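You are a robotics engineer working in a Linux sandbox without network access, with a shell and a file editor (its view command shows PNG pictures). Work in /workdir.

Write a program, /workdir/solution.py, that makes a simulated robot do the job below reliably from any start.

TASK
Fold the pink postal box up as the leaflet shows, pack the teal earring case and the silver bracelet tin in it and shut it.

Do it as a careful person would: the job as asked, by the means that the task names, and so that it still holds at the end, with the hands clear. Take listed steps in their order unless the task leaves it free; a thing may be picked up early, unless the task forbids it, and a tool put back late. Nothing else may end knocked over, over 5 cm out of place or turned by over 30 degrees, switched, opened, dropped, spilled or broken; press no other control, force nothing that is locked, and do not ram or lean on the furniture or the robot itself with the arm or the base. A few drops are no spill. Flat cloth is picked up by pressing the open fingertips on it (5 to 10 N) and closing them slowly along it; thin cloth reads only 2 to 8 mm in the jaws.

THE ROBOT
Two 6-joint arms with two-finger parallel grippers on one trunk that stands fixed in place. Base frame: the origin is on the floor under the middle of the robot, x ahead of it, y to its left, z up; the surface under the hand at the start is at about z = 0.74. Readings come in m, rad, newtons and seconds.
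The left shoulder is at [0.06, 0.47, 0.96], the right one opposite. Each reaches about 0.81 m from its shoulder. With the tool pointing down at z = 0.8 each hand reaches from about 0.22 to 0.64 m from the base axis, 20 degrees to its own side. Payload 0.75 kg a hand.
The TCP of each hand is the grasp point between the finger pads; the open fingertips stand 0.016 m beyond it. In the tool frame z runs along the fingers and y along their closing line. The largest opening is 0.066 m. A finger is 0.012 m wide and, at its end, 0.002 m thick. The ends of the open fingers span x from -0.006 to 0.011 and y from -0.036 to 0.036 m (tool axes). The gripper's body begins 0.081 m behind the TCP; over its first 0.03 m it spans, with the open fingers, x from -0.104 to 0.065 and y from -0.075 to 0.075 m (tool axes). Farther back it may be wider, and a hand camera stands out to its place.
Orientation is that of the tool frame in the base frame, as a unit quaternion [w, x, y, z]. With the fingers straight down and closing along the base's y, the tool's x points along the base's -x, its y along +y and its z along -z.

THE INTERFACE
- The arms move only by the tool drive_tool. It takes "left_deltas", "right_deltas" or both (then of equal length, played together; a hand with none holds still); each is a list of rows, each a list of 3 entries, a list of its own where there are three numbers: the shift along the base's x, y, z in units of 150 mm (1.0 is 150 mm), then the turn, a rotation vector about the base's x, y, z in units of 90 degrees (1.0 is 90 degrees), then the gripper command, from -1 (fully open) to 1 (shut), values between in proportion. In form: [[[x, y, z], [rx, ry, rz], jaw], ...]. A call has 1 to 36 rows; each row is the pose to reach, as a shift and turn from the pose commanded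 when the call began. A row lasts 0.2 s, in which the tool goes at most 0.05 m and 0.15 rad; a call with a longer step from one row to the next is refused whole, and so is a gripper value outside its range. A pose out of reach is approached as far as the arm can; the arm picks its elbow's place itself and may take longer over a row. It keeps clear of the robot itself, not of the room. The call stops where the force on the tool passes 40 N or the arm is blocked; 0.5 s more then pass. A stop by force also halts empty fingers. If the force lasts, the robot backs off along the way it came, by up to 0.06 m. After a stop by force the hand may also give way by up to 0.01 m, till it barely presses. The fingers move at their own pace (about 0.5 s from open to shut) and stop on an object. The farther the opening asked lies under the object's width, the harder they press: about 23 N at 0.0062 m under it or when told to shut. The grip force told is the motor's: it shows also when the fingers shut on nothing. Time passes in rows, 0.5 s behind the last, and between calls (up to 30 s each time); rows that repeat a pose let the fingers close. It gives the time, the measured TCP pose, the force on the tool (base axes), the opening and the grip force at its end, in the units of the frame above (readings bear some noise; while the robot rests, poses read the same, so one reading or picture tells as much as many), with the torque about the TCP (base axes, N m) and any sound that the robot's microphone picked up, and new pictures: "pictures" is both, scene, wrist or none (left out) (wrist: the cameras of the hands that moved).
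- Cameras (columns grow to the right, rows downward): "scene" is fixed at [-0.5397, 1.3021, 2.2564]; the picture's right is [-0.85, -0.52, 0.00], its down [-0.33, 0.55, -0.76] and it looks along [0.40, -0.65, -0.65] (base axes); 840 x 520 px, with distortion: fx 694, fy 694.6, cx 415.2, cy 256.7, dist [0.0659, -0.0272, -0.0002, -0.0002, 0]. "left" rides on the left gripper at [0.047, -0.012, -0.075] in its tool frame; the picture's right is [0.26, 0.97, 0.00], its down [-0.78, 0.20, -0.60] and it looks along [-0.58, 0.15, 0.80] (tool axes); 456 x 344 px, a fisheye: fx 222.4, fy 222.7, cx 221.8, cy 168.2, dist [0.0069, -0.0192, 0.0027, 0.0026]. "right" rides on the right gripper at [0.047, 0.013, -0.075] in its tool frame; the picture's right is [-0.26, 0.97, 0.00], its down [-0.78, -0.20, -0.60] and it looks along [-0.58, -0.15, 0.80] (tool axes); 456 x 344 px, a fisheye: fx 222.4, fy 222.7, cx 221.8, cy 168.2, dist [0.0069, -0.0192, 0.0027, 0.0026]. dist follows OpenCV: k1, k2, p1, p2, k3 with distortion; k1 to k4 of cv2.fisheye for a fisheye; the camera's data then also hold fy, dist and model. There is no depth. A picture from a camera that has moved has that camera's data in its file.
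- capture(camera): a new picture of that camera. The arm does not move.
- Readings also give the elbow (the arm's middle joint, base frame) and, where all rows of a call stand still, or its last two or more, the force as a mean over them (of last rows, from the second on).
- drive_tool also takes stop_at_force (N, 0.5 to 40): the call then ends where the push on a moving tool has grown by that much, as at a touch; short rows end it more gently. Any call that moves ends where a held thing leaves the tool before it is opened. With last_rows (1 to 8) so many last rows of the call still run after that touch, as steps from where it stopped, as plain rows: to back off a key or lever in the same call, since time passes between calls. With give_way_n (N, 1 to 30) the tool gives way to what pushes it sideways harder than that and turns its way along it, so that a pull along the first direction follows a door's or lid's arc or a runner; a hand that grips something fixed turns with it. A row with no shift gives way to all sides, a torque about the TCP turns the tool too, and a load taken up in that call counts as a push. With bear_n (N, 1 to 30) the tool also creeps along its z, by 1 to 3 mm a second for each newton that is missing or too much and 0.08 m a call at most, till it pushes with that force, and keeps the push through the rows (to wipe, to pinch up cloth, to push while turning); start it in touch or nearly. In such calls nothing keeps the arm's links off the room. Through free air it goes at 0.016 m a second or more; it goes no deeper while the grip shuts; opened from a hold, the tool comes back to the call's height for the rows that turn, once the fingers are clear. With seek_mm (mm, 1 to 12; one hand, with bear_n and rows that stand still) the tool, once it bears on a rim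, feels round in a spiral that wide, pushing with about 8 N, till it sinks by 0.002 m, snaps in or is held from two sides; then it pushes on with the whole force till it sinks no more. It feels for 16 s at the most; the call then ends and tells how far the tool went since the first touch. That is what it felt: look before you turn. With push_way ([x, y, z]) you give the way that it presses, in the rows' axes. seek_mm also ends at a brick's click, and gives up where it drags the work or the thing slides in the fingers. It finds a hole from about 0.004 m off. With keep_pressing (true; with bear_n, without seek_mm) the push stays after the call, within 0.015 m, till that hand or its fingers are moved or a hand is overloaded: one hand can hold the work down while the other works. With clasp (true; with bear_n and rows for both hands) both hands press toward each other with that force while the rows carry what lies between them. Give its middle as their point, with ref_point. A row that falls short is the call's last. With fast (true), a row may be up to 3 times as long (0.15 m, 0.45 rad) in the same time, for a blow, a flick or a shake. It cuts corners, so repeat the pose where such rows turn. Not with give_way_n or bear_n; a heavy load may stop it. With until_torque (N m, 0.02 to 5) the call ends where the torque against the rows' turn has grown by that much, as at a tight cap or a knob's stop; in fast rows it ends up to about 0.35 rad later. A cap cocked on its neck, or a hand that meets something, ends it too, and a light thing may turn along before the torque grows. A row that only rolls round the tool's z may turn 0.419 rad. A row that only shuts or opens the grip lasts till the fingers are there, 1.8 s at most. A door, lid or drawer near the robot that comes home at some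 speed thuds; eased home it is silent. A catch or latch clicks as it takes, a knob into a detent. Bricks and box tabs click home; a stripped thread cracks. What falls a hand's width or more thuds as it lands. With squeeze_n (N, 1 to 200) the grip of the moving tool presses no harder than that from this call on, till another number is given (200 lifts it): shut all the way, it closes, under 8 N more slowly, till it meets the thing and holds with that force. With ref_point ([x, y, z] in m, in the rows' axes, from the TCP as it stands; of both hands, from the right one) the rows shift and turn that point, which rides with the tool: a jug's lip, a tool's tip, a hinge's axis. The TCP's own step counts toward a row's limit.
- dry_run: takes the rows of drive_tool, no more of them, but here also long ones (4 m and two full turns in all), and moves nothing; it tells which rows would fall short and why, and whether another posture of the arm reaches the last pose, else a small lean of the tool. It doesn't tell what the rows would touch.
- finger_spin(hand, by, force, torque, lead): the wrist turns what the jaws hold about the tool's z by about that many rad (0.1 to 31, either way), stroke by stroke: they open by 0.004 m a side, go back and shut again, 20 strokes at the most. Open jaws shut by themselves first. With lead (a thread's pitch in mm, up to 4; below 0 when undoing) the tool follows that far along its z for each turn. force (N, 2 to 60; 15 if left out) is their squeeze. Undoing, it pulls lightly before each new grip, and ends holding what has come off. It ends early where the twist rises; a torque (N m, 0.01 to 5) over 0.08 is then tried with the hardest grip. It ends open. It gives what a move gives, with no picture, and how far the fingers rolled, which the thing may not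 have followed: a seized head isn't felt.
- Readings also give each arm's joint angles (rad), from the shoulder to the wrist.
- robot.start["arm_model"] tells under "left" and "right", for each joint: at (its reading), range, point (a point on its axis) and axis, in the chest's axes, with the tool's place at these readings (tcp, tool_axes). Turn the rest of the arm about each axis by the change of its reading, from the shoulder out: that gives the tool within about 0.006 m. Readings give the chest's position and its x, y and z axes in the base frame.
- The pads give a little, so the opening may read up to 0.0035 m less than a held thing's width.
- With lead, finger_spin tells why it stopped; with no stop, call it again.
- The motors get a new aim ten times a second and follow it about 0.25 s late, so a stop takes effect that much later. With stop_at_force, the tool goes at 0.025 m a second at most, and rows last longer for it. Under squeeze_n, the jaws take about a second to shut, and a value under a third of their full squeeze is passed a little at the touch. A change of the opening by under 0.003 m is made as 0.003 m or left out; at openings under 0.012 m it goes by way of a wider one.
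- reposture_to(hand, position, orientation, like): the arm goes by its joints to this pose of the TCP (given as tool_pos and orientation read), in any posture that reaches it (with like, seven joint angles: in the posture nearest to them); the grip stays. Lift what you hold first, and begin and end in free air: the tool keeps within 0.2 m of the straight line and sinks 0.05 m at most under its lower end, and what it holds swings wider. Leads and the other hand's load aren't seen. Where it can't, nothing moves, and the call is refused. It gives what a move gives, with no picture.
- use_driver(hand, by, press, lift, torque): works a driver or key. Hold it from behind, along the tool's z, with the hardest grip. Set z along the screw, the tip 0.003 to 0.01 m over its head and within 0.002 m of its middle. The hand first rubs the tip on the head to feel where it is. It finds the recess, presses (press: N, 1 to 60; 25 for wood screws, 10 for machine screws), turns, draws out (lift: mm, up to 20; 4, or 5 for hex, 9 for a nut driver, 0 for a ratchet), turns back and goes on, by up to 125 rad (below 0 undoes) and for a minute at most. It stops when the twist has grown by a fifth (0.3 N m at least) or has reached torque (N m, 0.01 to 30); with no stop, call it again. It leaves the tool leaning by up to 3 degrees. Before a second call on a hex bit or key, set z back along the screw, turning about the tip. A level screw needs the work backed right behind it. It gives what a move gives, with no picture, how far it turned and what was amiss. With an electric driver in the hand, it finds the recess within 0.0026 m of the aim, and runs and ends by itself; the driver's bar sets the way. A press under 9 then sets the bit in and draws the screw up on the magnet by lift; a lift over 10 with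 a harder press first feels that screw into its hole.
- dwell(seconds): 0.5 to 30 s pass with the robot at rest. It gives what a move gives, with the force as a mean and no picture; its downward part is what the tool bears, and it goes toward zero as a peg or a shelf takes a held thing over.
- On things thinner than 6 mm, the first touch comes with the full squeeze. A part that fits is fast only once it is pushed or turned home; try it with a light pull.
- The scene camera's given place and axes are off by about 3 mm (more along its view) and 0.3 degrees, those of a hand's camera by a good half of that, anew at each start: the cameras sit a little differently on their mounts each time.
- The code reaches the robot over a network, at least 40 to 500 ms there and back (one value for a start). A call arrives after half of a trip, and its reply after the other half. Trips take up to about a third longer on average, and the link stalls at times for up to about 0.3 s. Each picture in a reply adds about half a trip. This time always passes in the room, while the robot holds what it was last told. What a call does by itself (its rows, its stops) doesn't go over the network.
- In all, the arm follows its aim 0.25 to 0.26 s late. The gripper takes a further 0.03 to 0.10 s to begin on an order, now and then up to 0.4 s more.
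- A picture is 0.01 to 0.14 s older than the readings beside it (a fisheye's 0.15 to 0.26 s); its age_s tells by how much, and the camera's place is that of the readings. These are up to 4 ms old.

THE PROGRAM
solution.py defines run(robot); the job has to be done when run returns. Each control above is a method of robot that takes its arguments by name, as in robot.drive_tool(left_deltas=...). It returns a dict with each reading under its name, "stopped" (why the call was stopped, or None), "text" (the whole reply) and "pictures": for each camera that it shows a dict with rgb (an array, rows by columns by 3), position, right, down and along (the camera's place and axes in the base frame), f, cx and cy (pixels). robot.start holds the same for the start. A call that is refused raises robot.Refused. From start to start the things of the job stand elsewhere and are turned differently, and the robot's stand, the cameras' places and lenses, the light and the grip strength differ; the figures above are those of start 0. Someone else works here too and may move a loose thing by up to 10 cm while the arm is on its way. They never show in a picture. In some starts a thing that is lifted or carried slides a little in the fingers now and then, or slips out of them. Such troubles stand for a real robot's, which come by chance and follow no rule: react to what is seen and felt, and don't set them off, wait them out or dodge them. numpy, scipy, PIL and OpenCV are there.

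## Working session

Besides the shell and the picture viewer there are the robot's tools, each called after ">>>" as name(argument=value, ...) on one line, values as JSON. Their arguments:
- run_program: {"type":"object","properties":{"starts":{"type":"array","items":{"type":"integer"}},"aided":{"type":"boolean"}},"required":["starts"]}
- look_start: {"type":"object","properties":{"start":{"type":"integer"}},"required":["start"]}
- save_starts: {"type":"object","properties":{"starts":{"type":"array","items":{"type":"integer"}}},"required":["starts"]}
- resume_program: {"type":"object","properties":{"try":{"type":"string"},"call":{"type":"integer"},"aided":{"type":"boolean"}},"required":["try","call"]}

Start 0 reads:
t: 0.0
left_tool_pos: [0.3484, 0.0572, 0.9734]
left_orientation: [-0.007, 0.002, 1.0, 0.01]
left_contact_force: [-0.1, 0.0, -0.8]
left_torque: [0.0, -0.01, 0.01]
left_grip_width: 0.066
left_gripper_force: 0.0
left_joint angles: [0.962, 0.555, 0.0, 1.051, 0.0, 1.56, 0.956]
left_elbow: [0.179, 0.299, 1.1839]
right_tool_pos: [0.4028, -0.3608, 1.0399]
right_orientation: [-0.01, 0.0, 1.0, -0.003]
right_contact_force: [0.8, -0.3, 0.5]
right_torque: [0.01, -0.03, 0.05]
right_grip_width: 0.066
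right_gripper_force: 0.0
right_joint angles: [0.309, 0.016, 0.0, 1.62, -0.002, 1.527, 0.309]
right_elbow: [0.121, -0.45, 1.259]
chest position: [0.0001, 0.0001, 0.9601]
chest axes: [[1.0, 0.0, 0.0], [0.0, 1.0, 0.0], [0.0, 0.0, 1.0]]
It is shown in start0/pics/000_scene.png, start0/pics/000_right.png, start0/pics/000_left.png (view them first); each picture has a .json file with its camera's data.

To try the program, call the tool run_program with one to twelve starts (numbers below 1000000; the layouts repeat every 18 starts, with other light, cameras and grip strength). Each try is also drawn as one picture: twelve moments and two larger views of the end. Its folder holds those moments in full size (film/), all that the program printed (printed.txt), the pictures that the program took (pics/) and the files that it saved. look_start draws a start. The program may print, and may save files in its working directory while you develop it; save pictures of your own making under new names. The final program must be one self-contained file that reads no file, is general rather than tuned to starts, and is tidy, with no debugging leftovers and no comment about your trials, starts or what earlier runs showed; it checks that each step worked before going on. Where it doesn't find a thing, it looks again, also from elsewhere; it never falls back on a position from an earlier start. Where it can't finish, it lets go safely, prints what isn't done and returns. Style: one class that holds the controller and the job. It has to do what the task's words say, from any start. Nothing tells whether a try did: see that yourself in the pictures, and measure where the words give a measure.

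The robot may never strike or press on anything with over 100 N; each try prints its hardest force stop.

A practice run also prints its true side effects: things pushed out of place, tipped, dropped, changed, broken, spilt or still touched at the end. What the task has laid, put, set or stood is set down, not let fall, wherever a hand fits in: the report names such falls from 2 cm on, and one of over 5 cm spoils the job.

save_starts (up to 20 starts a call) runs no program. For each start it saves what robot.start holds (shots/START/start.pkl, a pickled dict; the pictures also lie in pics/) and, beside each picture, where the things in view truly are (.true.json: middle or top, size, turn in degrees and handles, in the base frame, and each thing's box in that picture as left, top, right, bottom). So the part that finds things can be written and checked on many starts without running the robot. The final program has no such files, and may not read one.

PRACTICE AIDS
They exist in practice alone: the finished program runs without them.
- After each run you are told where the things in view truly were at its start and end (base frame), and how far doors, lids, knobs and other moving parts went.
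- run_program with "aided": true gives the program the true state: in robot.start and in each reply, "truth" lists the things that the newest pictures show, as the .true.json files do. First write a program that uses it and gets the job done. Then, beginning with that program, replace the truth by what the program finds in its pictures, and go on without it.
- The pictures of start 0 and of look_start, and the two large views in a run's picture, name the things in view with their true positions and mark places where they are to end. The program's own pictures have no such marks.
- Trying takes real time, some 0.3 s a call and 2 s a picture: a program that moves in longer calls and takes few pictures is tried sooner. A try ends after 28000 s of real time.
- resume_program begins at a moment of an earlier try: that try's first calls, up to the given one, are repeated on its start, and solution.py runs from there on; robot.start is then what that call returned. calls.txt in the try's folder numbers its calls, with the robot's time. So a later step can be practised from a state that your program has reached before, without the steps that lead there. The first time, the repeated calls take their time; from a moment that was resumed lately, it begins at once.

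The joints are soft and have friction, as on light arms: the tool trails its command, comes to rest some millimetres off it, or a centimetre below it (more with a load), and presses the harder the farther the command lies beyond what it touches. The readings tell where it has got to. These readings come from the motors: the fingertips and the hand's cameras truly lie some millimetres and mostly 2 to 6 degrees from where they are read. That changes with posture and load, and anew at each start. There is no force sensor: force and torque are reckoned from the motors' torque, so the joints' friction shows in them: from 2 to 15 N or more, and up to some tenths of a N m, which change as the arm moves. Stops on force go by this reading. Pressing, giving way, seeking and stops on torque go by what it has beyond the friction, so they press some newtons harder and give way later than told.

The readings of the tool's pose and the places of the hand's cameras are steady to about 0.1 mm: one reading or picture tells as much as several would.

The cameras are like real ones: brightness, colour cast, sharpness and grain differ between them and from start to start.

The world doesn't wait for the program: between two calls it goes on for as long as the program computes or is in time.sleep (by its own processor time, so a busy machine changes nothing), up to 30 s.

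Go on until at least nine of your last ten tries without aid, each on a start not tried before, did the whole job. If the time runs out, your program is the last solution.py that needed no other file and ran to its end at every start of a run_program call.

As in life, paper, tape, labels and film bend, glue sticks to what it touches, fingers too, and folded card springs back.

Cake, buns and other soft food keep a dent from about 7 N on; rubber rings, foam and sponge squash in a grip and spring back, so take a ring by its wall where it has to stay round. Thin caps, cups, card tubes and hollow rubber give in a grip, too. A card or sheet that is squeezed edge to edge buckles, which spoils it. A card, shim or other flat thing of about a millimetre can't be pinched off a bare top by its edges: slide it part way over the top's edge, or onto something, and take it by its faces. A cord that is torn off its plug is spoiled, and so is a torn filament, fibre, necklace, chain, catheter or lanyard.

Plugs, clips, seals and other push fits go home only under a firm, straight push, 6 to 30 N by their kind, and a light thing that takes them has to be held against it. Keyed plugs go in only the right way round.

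```bash
cd /workdir; ls -laR . | head -50; cat start0/pics/*.json; nproc; free -g
```

```text
.:
total 16
drwxr-xr-x  4 agent agent 4096 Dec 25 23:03 .
drwxr-xr-x 22 root  root  4096 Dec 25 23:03 ..
drwxr-xr-x  2 agent agent 4096 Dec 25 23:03 pics
drwxr-xr-x  3 agent agent 4096 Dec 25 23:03 start0

./pics:
total 8
drwxr-xr-x 2 agent agent 4096 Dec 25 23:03 .
drwxr-xr-x 4 agent agent 4096 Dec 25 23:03 ..

./start0:
total 12
drwxr-xr-x 3 agent agent 4096 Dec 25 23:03 .
drwxr-xr-x 4 agent agent 4096 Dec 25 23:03 ..
drwxr-xr-x 2 agent agent 4096 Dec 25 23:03 pics

./start0/pics:
total 1060
drwxr-xr-x 2 agent agent   4096 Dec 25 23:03 .
drwxr-xr-x 3 agent agent   4096 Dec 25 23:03 ..
-rw-r--r-- 1 agent agent    273 Jan  1  1970 000_left.json
-rw-r--r-- 1 agent agent 268139 Jan  1  1970 000_left.png
-rw-r--r-- 1 agent agent    277 Jan  1  1970 000_right.json
-rw-r--r-- 1 agent agent 247514 Jan  1  1970 000_right.png
-rw-r--r-- 1 agent agent    277 Jan  1  1970 000_scene.json
-rw-r--r-- 1 agent agent 543246 Jan  1  1970 000_scene.png
{"position": [0.3011, 0.0434, 1.0498], "right": [-0.2513, 0.9676, 0.0242], "down": [0.7848, 0.189, 0.5902], "along": [0.5665, 0.1673, -0.8068], "f": 222.4, "cx": 221.8, "cy": 168.2, "fy": 222.7, "dist": [0.0069, -0.0192, 0.0027, 0.0026], "model": "fisheye", "age_s": 0.245}{"position": [0.3563, -0.3479, 1.1161], "right": [0.2558, 0.9666, -0.0122], "down": [0.7871, -0.2009, 0.5832], "along": [0.5613, -0.1587, -0.8122], "f": 222.4, "cx": 221.8, "cy": 168.2, "fy": 222.7, "dist": [0.0069, -0.0192, 0.0027, 0.0026], "model": "fisheye", "age_s": 0.203}{"position": [-0.5397, 1.3021, 2.2564], "right": [-0.855, -0.5186, 0.0], "down": [-0.3349, 0.552, -0.7636], "along": [0.396, -0.6529, -0.6457], "f": 694.0, "cx": 415.2, "cy": 256.7, "fy": 694.6, "dist": [0.0659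, -0.0272, -0.0002, -0.0002, 0], "model": "radial", "age_s": 0.052}2
               total        used        free      shared  buff/cache   available
Mem:               3           0           3           0           0           3
Swap:              0           0           0
```

View /workdir/start0/pics/000_scene.png

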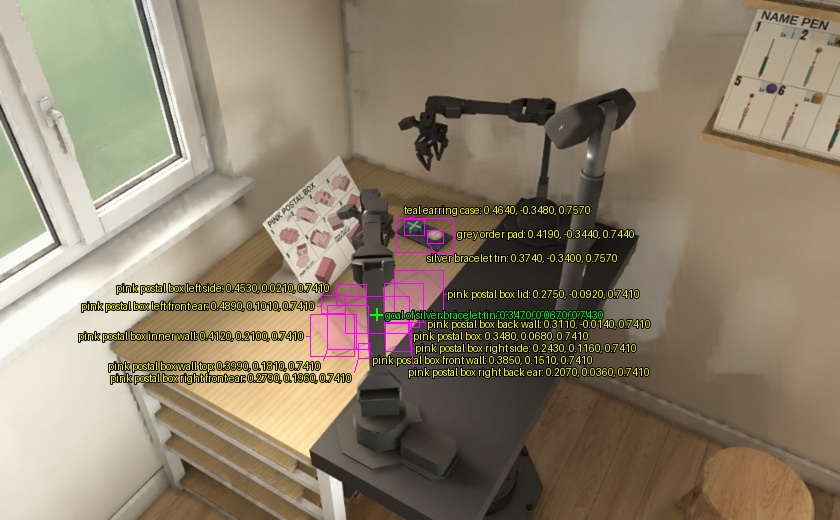

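View /workdir/start0/pics/000_right.png

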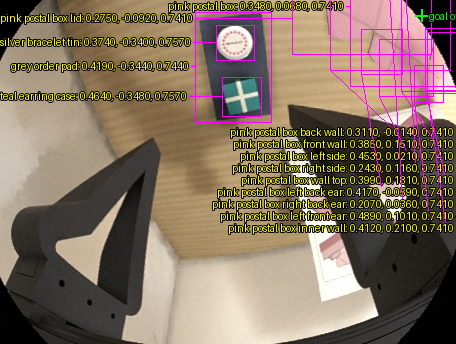

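View /workdir/start0/pics/000_left.png

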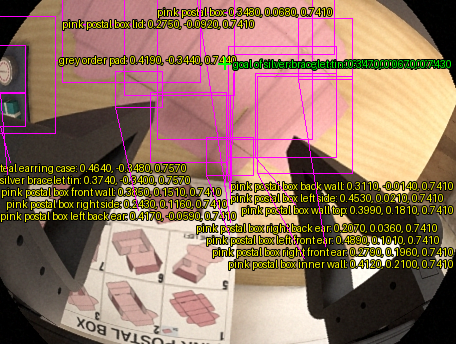

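>>> save_starts(starts=[0,1,2,3,4,5,6,7,8,9,10,11,12,13,14,15,16,17])

```text
shots/0: start.pkl, pics/000_scene.true.json, pics/000_right.true.json, pics/000_left.true.json
shots/1: start.pkl, pics/000_scene.true.json, pics/000_right.true.json, pics/000_left.true.json
shots/2: start.pkl, pics/000_scene.true.json, pics/000_right.true.json, pics/000_left.true.json
shots/3: start.pkl, pics/000_scene.true.json, pics/000_right.true.json, pics/000_left.true.json
shots/4: start.pkl, pics/000_scene.true.json, pics/000_right.true.json, pics/000_left.true.json
shots/5: start.pkl, pics/000_scene.true.json, pics/000_right.true.json, pics/000_left.true.json
shots/6: start.pkl, pics/000_scene.true.json, pics/000_right.true.json, pics/000_left.true.json
shots/7: start.pkl, pics/000_scene.true.json, pics/000_right.true.json, pics/000_left.true.json
shots/8: start.pkl, pics/000_scene.true.json, pics/000_right.true.json, pics/000_left.true.json
shots/9: start.pkl, pics/000_scene.true.json, pics/000_right.true.json, pics/000_left.true.json
shots/10: start.pkl, pics/000_scene.true.json, pics/000_right.true.json, pics/000_left.true.json
shots/11: start.pkl, pics/000_scene.true.json, pics/000_right.true.json, pics/000_left.true.json
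shots/12: start.pkl, pics/000_scene.true.json, pics/000_right.true.json, pics/000_left.true.json
shots/13: start.pkl, pics/000_scene.true.json, pics/000_right.true.json, pics/000_left.true.json
shots/14: start.pkl, pics/000_scene.true.json, pics/000_right.true.json, pics/000_left.true.json
shots/15: start.pkl, pics/000_scene.true.json, pics/000_right.true.json, pics/000_left.true.json
shots/16: start.pkl, pics/000_scene.true.json, pics/000_right.true.json, pics/000_left.true.json
shots/17: start.pkl, pics/000_scene.true.json, pics/000_right.true.json, pics/000_left.true.json
```

```bash
cd /workdir; ls -R shots/0; cat shots/0/pics/000_scene.true.json; python3 -c "
import pickle
d=pickle.load(open('shots/0/start.pkl','rb'))
for k,v in d.items():
    if k=='pictures':
        for c,p in v.items():
            print(c,{a:(b.shape if hasattr(b,'shape') else b) for a,b in p.items()})
    else: print(k,v)
"; python3 --version; python3 -c "import cv2,scipy,numpy;print(cv2.__version__,scipy.__version__,numpy.__version__)"; pip list 2>/dev/null
```

```text
shots/0:
pics
start.pkl

shots/0/pics:
000_left.json
000_left.png
000_left.true.json
000_right.json
000_right.png
000_right.true.json
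000_scene.json
000_scene.png
000_scene.true.json
{"time_s": 0.0, "things": [{"name": "pink postal box", "centre": [0.348, 0.068, 0.741], "size": [0.173, 0.123, 0.003], "yaw": 156.0, "tilt": 0, "foot_top_z": [0.74, 0.743], "box": [345, 296, 409, 333]}, {"name": "teal earring case", "centre": [0.464, -0.348, 0.757], "size": [0.054, 0.054, 0.018], "yaw": 91.0, "tilt": 0, "foot_top_z": [0.748, 0.766], "box": [404, 219, 424, 235]}, {"name": "pink postal box inside", "top": [0.347, 0.067, 0.743], "size": [0.146, 0.086], "yaw": 156.0}, {"name": "silver bracelet tin", "centre": [0.374, -0.34, 0.757], "size": [0.056, 0.056, 0.018], "yaw": 85.0, "tilt": 0, "foot_top_z": [0.748, 0.766], "box": [427, 230, 443, 243]}, {"name": "pink postal box back wall", "centre": [0.311, -0.014, 0.741], "moves": "turns", "axis": [-0.91, 0.41, 0.0], "pivot": [0.323, 0.012, 0.741], "now": -0.0, "shut_open": [90.0, 0.0], "box": [384, 283, 423, 322]}, {"name": "pink postal box front wall", "centre": [0.385, 0.151, 0.741], "moves": "turns", "axis": [0.91, -0.41, 0.0], "pivot": [0.373, 0.125, 0.741], "now": -0.0, "shut_open": [90.0, 0.0], "box": [327, 305, 368, 349]}, {"name": "pink postal box left side", "centre": [0.453, 0.021, 0.741], "moves": "turns", "axis": [-0.41, -0.91, 0.0], "pivot": [0.427, 0.033, 0.741], "now": -0.0, "shut_open": [90.0, 0.0], "box": [336, 284, 366, 305]}, {"name": "pink postal box right side", "centre": [0.243, 0.116, 0.741], "moves": "turns", "axis": [0.41, 0.91, 0.0], "pivot": [0.269, 0.104, 0.741], "now": -0.0, "shut_open": [90.0, 0.0], "box": [385, 323, 411, 351]}, {"name": "pink postal box wall top", "centre": [0.399, 0.181, 0.741], "moves": "turns", "axis": [0.91, -0.41, 0.0], "pivot": [0.397, 0.177, 0.741], "now": -0.0, "shut_open": [90.0, 0.0], "box": [327, 314, 356, 349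]}, {"name": "pink postal box left back ear", "centre": [0.417, -0.059, 0.741], "handles": [[0.397, -0.075, 0.741]], "moves": "turns", "axis": [-0.91, 0.41, 0.0], "pivot": [0.43, -0.033, 0.741], "now": 0.0, "shut_open": [90.0, 0.0]}, {"name": "pink postal box right back ear", "centre": [0.207, 0.036, 0.741], "handles": [[0.201, 0.014, 0.741]], "moves": "turns", "axis": [-0.91, 0.41, 0.0], "pivot": [0.218, 0.063, 0.741], "now": 0.0, "shut_open": [90.0, 0.0], "box": [408, 318, 419, 327]}, {"name": "pink postal box left front ear", "centre": [0.489, 0.101, 0.741], "handles": [[0.488, 0.126, 0.741]], "moves": "turns", "axis": [0.91, -0.41, 0.0], "pivot": [0.478, 0.073, 0.741], "now": -0.0, "shut_open": [90.0, 0.0], "box": [321, 295, 345, 313]}, {"name": "pink postal box right front ear", "centre": [0.279, 0.196, 0.741], "handles": [[0.292, 0.215, 0.741]], "moves": "turns", "axis": [0.91, -0.41, 0.0], "pivot": [0.266, 0.169, 0.741], "now": -0.0, "shut_open": [90.0, 0.0], "box": [358, 343, 369, 358]}, {"name": "pink postal box inner wall", "centre": [0.412, 0.21, 0.741], "handles": [[0.421, 0.229, 0.741]], "moves": "turns", "axis": [0.91, -0.41, 0.0], "pivot": [0.4, 0.184, 0.741], "now": -0.0, "shut_open": [90.0, 0.0], "box": [310, 314, 354, 356]}, {"name": "pink postal box lid", "centre": [0.275, -0.092, 0.741], "moves": "turns", "axis": [-0.91, 0.41, 0.0], "pivot": [0.299, -0.04, 0.741], "now": -0.0, "shut_open": [90.0, 0.0], "box": [394, 270, 443, 314]}, {"name": "grey order pad", "centre": [0.419, -0.344, 0.744], "size": [0.1, 0.18, 0.008], "yaw": 85.0, "tilt": 0, "foot_top_z": [0.74, 0.748], "box": [396, 218, 453, 252]}]}stopped None
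text t: 0.0
left_tool_pos: [0.3484, 0.0572, 0.9734]
left_orientation: [-0.007, 0.002, 1.0, 0.01]
left_contact_force: [-0.1, 0.0, -0.8]
left_torque: [0.0, -0.01, 0.01]
left_grip_width: 0.066
left_gripper_force: 0.0
left_joint angles: [0.962, 0.555, 0.0, 1.051, 0.0, 1.56, 0.956]
left_elbow: [0.179, 0.299, 1.1839]
right_tool_pos: [0.4028, -0.3608, 1.0399]
right_orientation: [-0.01, 0.0, 1.0, -0.003]
right_contact_force: [0.8, -0.3, 0.5]
right_torque: [0.01, -0.03, 0.05]
right_grip_width: 0.066
right_gripper_force: 0.0
right_joint angles: [0.309, 0.016, 0.0, 1.62, -0.002, 1.527, 0.309]
right_elbow: [0.121, -0.45, 1.259]
chest position: [0.0001, 0.0001, 0.9601]
chest axes: [[1.0, 0.0, 0.0], [0.0, 1.0, 0.0], [0.0, 0.0, 1.0]]
t 0.0
left_tool_pos [0.3484, 0.0572, 0.9734]
left_orientation [-0.007, 0.002, 1.0, 0.01]
left_contact_force [-0.1, 0.0, -0.8]
left_torque [0.0, -0.01, 0.01]
left_grip_width 0.066
left_gripper_force 0.0
left_joint angles [0.962, 0.555, 0.0, 1.051, 0.0, 1.56, 0.956]
left_elbow [0.179, 0.299, 1.1839]
right_tool_pos [0.4028, -0.3608, 1.0399]
right_orientation [-0.01, 0.0, 1.0, -0.003]
right_contact_force [0.8, -0.3, 0.5]
right_torque [0.01, -0.03, 0.05]
right_grip_width 0.066
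right_gripper_force 0.0
right_joint angles [0.309, 0.016, 0.0, 1.62, -0.002, 1.527, 0.309]
right_elbow [0.121, -0.45, 1.259]
chest position [0.0001, 0.0001, 0.9601]
chest axes [[1.0, 0.0, 0.0], [0.0, 1.0, 0.0], [0.0, 0.0, 1.0]]
scene {'position': (3,), 'right': (3,), 'down': (3,), 'along': (3,), 'f': 694.0, 'cx': 415.2, 'cy': 256.7, 'fy': 694.6, 'dist': (5,), 'model': 'radial', 'age_s': 0.052, 'rgb': (520, 840, 3)}
right {'position': (3,), 'right': (3,), 'down': (3,), 'along': (3,), 'f': 222.4, 'cx': 221.8, 'cy': 168.2, 'fy': 222.7, 'dist': (4,), 'model': 'fisheye', 'age_s': 0.203, 'rgb': (344, 456, 3)}
left {'position': (3,), 'right': (3,), 'down': (3,), 'along': (3,), 'f': 222.4, 'cx': 221.8, 'cy': 168.2, 'fy': 222.7, 'dist': (4,), 'model': 'fisheye', 'age_s': 0.245, 'rgb': (344, 456, 3)}
arm_model {'left': {'at': [0.96168, 0.55519, 0.00017, 1.05104, -0.00052, 1.5612, 0.95661], 'range': [[-3.05433, 3.05433], [-1.81514, 1.22173], [0.0, 0.0], [0.03491, 3.10669], [-3.05433, 3.05433], [-1.8326, 2.19911], [-3.05433, 3.05433]], 'point': [[0.06, 0.47, -0.0481], [0.06, 0.47, 0.0], [0.06, 0.47, 0.0], [0.1794, 0.2988, 0.2235], [0.2938, 0.1349, 0.2164], [0.351, 0.0529, 0.2129], [0.3495, 0.0552, 0.1082]], 'axis': [[0.0, 0.0, -1.0], [0.8202, 0.5721, 0.0], [0.0, 0.0, 0.0], [0.8202, 0.5721, 0.0], [-0.5718, 0.8196, 0.0355], [0.8202, 0.5721, 0.0005], [0.0144, -0.0215, 0.9997]], 'slides': [False, False, False, False, False, False, False], 'tcp': [0.3482, 0.0572, 0.0132], 'tool_axes': [[-0.9999, 0.0042, 0.0137], [0.0045, 0.9998, 0.0214], [-0.0136, 0.0215, -0.9997]]}, 'right': {'at': [0.30927, 0.01623, 0.0, 1.61914, -0.00105, 1.52734, 0.30805], 'range': [[-3.05433, 3.05433], [-1.81514, 1.22173], [0.0, 0.0], [0.03491, 3.10669], [-3.05433, 3.05433], [-1.8326, 2.19911], [-3.05433, 3.05433]],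 'point': [[0.06, -0.47, -0.048], [0.06, -0.47, 0.0], [0.06, -0.47, 0.0], [0.1213, -0.4504, 0.299], [0.3115, -0.3897, 0.2861], [0.4065, -0.3593, 0.2797], [0.4044, -0.3601, 0.1749]], 'axis': [[0.0, 0.0, 1.0], [-0.3043, 0.9526, 0.0], [0.0, 0.0, 0.0], [-0.3043, 0.9526, 0.0], [0.9506, 0.3037, -0.0644], [-0.3044, 0.9525, -0.0011], [-0.0197, -0.0074, -0.9998]], 'slides': [False, False, False, False, False, False, False], 'tcp': [0.4027, -0.3608, 0.08], 'tool_axes': [[-0.9998, -0.0003, 0.0189], [-0.0005, 1.0, -0.0074], [-0.0189, -0.0074, -0.9998]]}}
Python 3.13.15
4.12.0 1.16.1 2.3.5
```

```bash
cd /workdir; python3 -c "
import cv2,numpy as np
ims=[cv2.imread(f'shots/{i}/pics/000_scene.png') for i in range(18)]
ims=[cv2.resize(i,(560,347)) for i in ims]
for k in range(2):
    cv2.imwrite(f'pics/scenes{k}.png',np.vstack([np.hstack(ims[9*k+3*r:9*k+3*r+3]) for r in range(3)]))
l=cv2.imread('shots/0/pics/000_left.png'); cv2.imwrite('pics/l0.png',cv2.resize(l,None,fx=3,fy=3,interpolation=cv2.INTER_CUBIC))
s=cv2.imread('shots/0/pics/000_scene.png'); cv2.imwrite('pics/s0.png',cv2.resize(s[140:380,240:500],None,fx=4,fy=4,interpolation=cv2.INTER_CUBIC))
"
```

```text
(no output)
```

View /workdir/pics/scenes0.png

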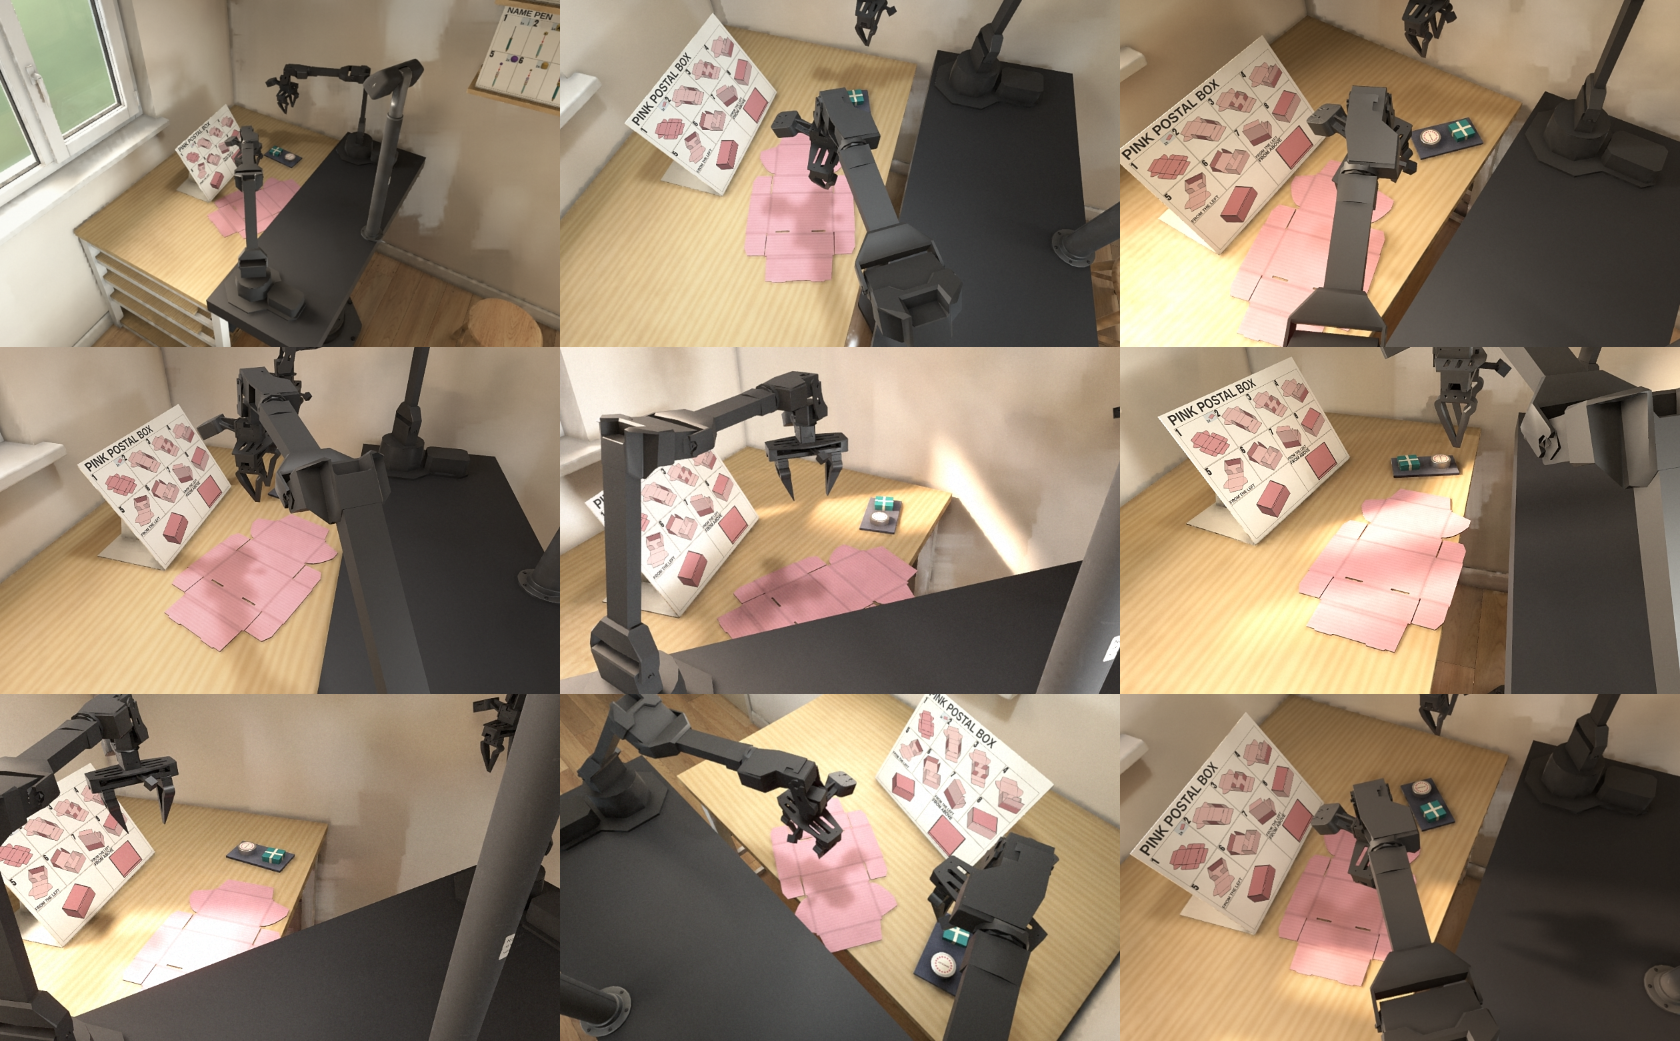

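View /workdir/pics/scenes1.png

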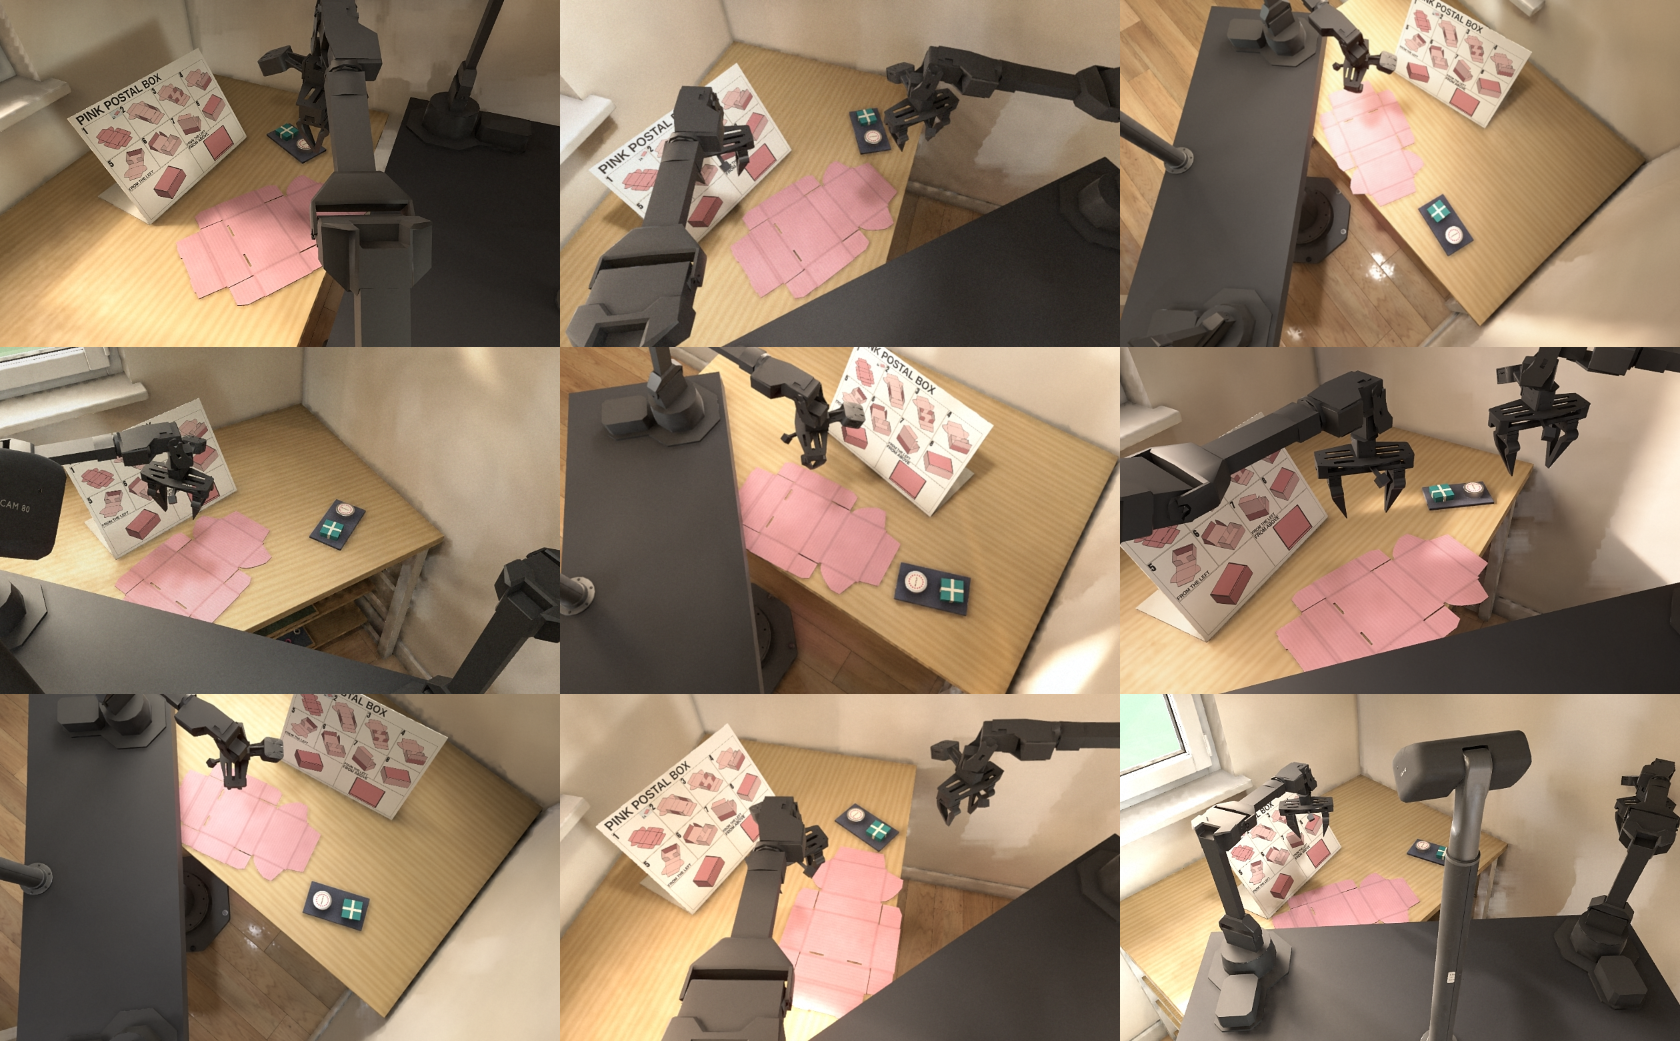

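View /workdir/pics/l0.png

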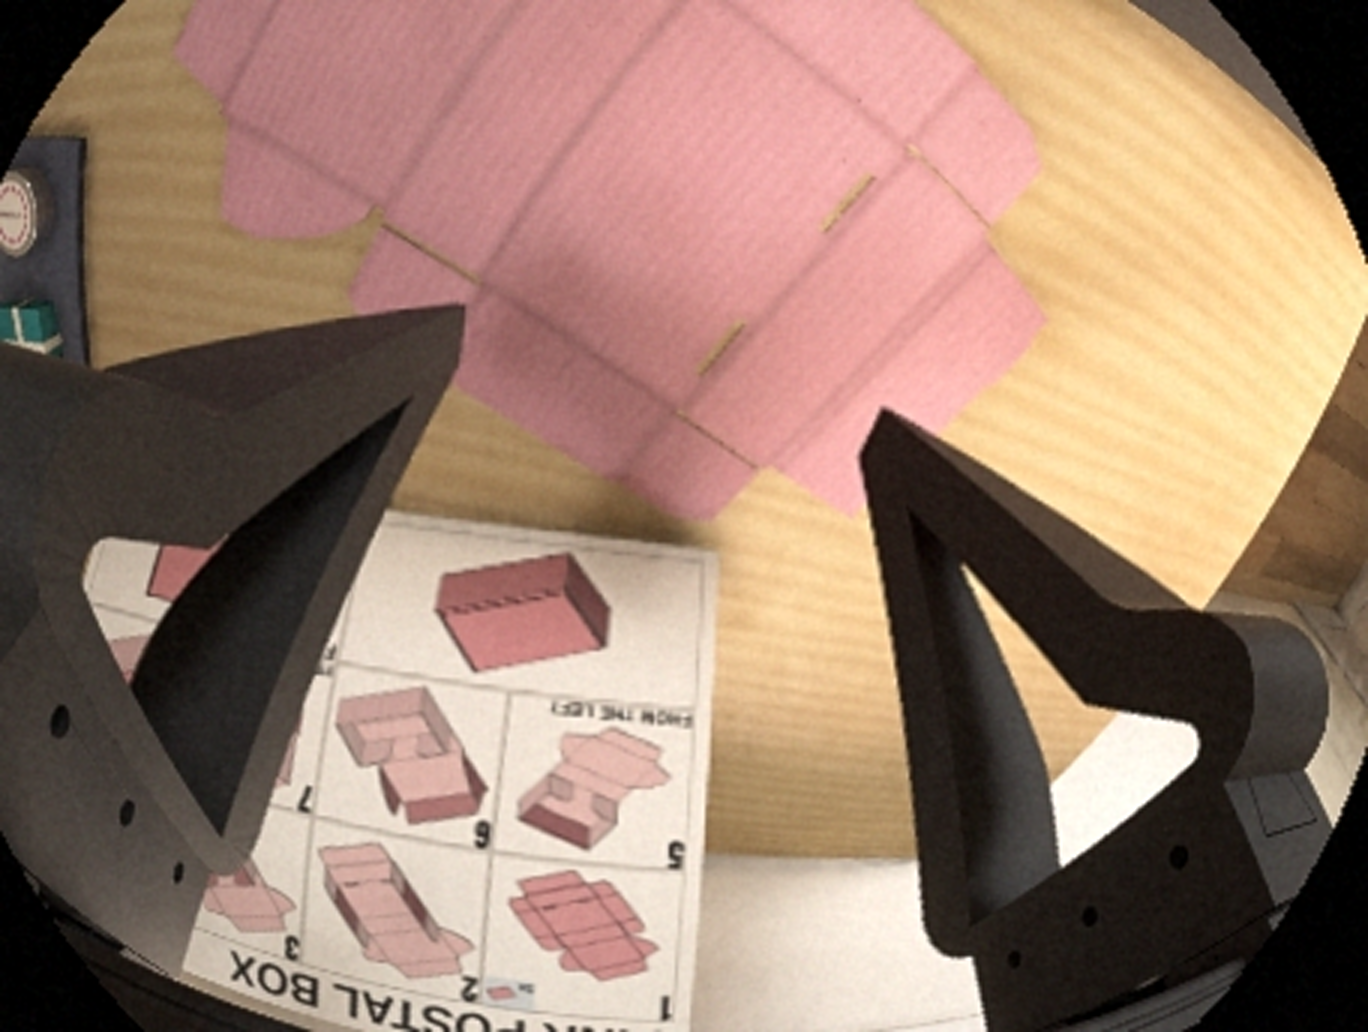

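```bash
cd /workdir; python3 -c "
import cv2,numpy as np,json,pickle
s=cv2.imread('shots/2/pics/000_scene.png'); cv2.imwrite('pics/leaf2.png',cv2.resize(s[40:400,0:340],None,fx=4,fy=4,interpolation=cv2.INTER_CUBIC))
s=cv2.imread('shots/5/pics/000_scene.png'); cv2.imwrite('pics/leaf5.png',cv2.resize(s[0:310,40:360],None,fx=4,fy=4,interpolation=cv2.INTER_CUBIC))
for i in range(18):
    T={}
    for c in ['scene','left','right']:
        for t in json.load(open(f'shots/{i}/pics/000_{c}.true.json'))['things']: T[t['name']]=t
    d=pickle.load(open(f'shots/{i}/start.pkl','rb'))
    b=T['pink postal box']
    print(i,b['centre'],b['size'],b['yaw'],'| teal',T['teal earring case']['centre'],T['teal earring case']['size'],T['teal earring case']['yaw'],'| tin',T['silver bracelet tin']['centre'],T['silver bracelet tin']['size'], '| pad',T['grey order pad']['centre'],T['grey order pad']['yaw'])
    print('    ',d['left_tool_pos'],d['right_tool_pos'],d['chest position'],d['arm_model']['left']['point'][1],d['arm_model']['right']['point'][1],np.round(d['pictures']['scene']['position'],2),d['pictures']['scene']['rgb'].shape,d['pictures']['scene']['f'],d['pictures']['left']['f'], [n for n in T if 'pink' not in n and n not in ('teal earring case','silver bracelet tin','grey order pad')])
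"
```

```text
0 [0.348, 0.068, 0.741] [0.173, 0.123, 0.003] 156.0 | teal [0.464, -0.348, 0.757] [0.054, 0.054, 0.018] 91.0 | tin [0.374, -0.34, 0.757] [0.056, 0.056, 0.018] | pad [0.419, -0.344, 0.744] 85.0
     [0.3484, 0.0572, 0.9734] [0.4028, -0.3608, 1.0399] [0.0001, 0.0001, 0.9601] [0.06, 0.47, 0.0] [0.06, -0.47, 0.0] [-0.54  1.3   2.26] (520, 840, 3) 694.0 222.4 []
1 [0.433, 0.057, 0.741] [0.173, 0.123, 0.003] -162.0 | teal [0.404, -0.387, 0.757] [0.054, 0.054, 0.018] 26.0 | tin [0.373, -0.303, 0.757] [0.056, 0.056, 0.018] | pad [0.388, -0.345, 0.744] 20.0
     [0.3489, 0.0502, 0.9755] [0.3706, -0.3804, 1.0138] [-0.0001, 0.0001, 0.96] [0.06, 0.47, 0.0] [0.06, -0.47, 0.0] [0.23 0.42 1.59] (520, 840, 3) 509.2 222.4 []
2 [0.432, 0.089, 0.741] [0.173, 0.123, 0.003] -164.0 | teal [0.324, -0.427, 0.757] [0.054, 0.054, 0.018] -34.0 | tin [0.381, -0.358, 0.757] [0.056, 0.056, 0.018] | pad [0.353, -0.392, 0.744] -40.0
     [0.288, 0.0208, 1.0531] [0.4037, -0.3538, 1.0608] [0.0001, -0.0, 0.9601] [0.06, 0.47, 0.0] [0.06, -0.47, 0.0] [0.04 0.34 1.65] (520, 840, 3) 659.5 222.4 []
3 [0.387, 0.05, 0.741] [0.173, 0.123, 0.003] 160.0 | teal [0.391, -0.354, 0.757] [0.054, 0.054, 0.018] 170.0 | tin [0.366, -0.441, 0.757] [0.056, 0.056, 0.018] | pad [0.378, -0.398, 0.744] 164.0
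     [0.3518, 0.023, 0.9883] [0.379, -0.3091, 0.9901] [-0.0001, -0.0001, 0.96] [0.06, 0.47, 0.0] [0.06, -0.47, 0.0] [0.16 0.61 1.35] (520, 840, 3) 523.7 222.4 []Traceback (most recent call last):
  File "<string>", line 11, in <module>
    print(i,b['centre'],b['size'],b['yaw'],'| teal',T['teal earring case']['centre'],T['teal earring case']['size'],T['teal earring case']['yaw'],'| tin',T['silver bracelet tin']['centre'],T['silver bracelet tin']['size'], '| pad',T['grey order pad']['centre'],T['grey order pad']['yaw'])
                                                                                                                                                                                                                                       ~^^^^^^^^^^^^^^^^^^
KeyError: 'grey order pad'
```

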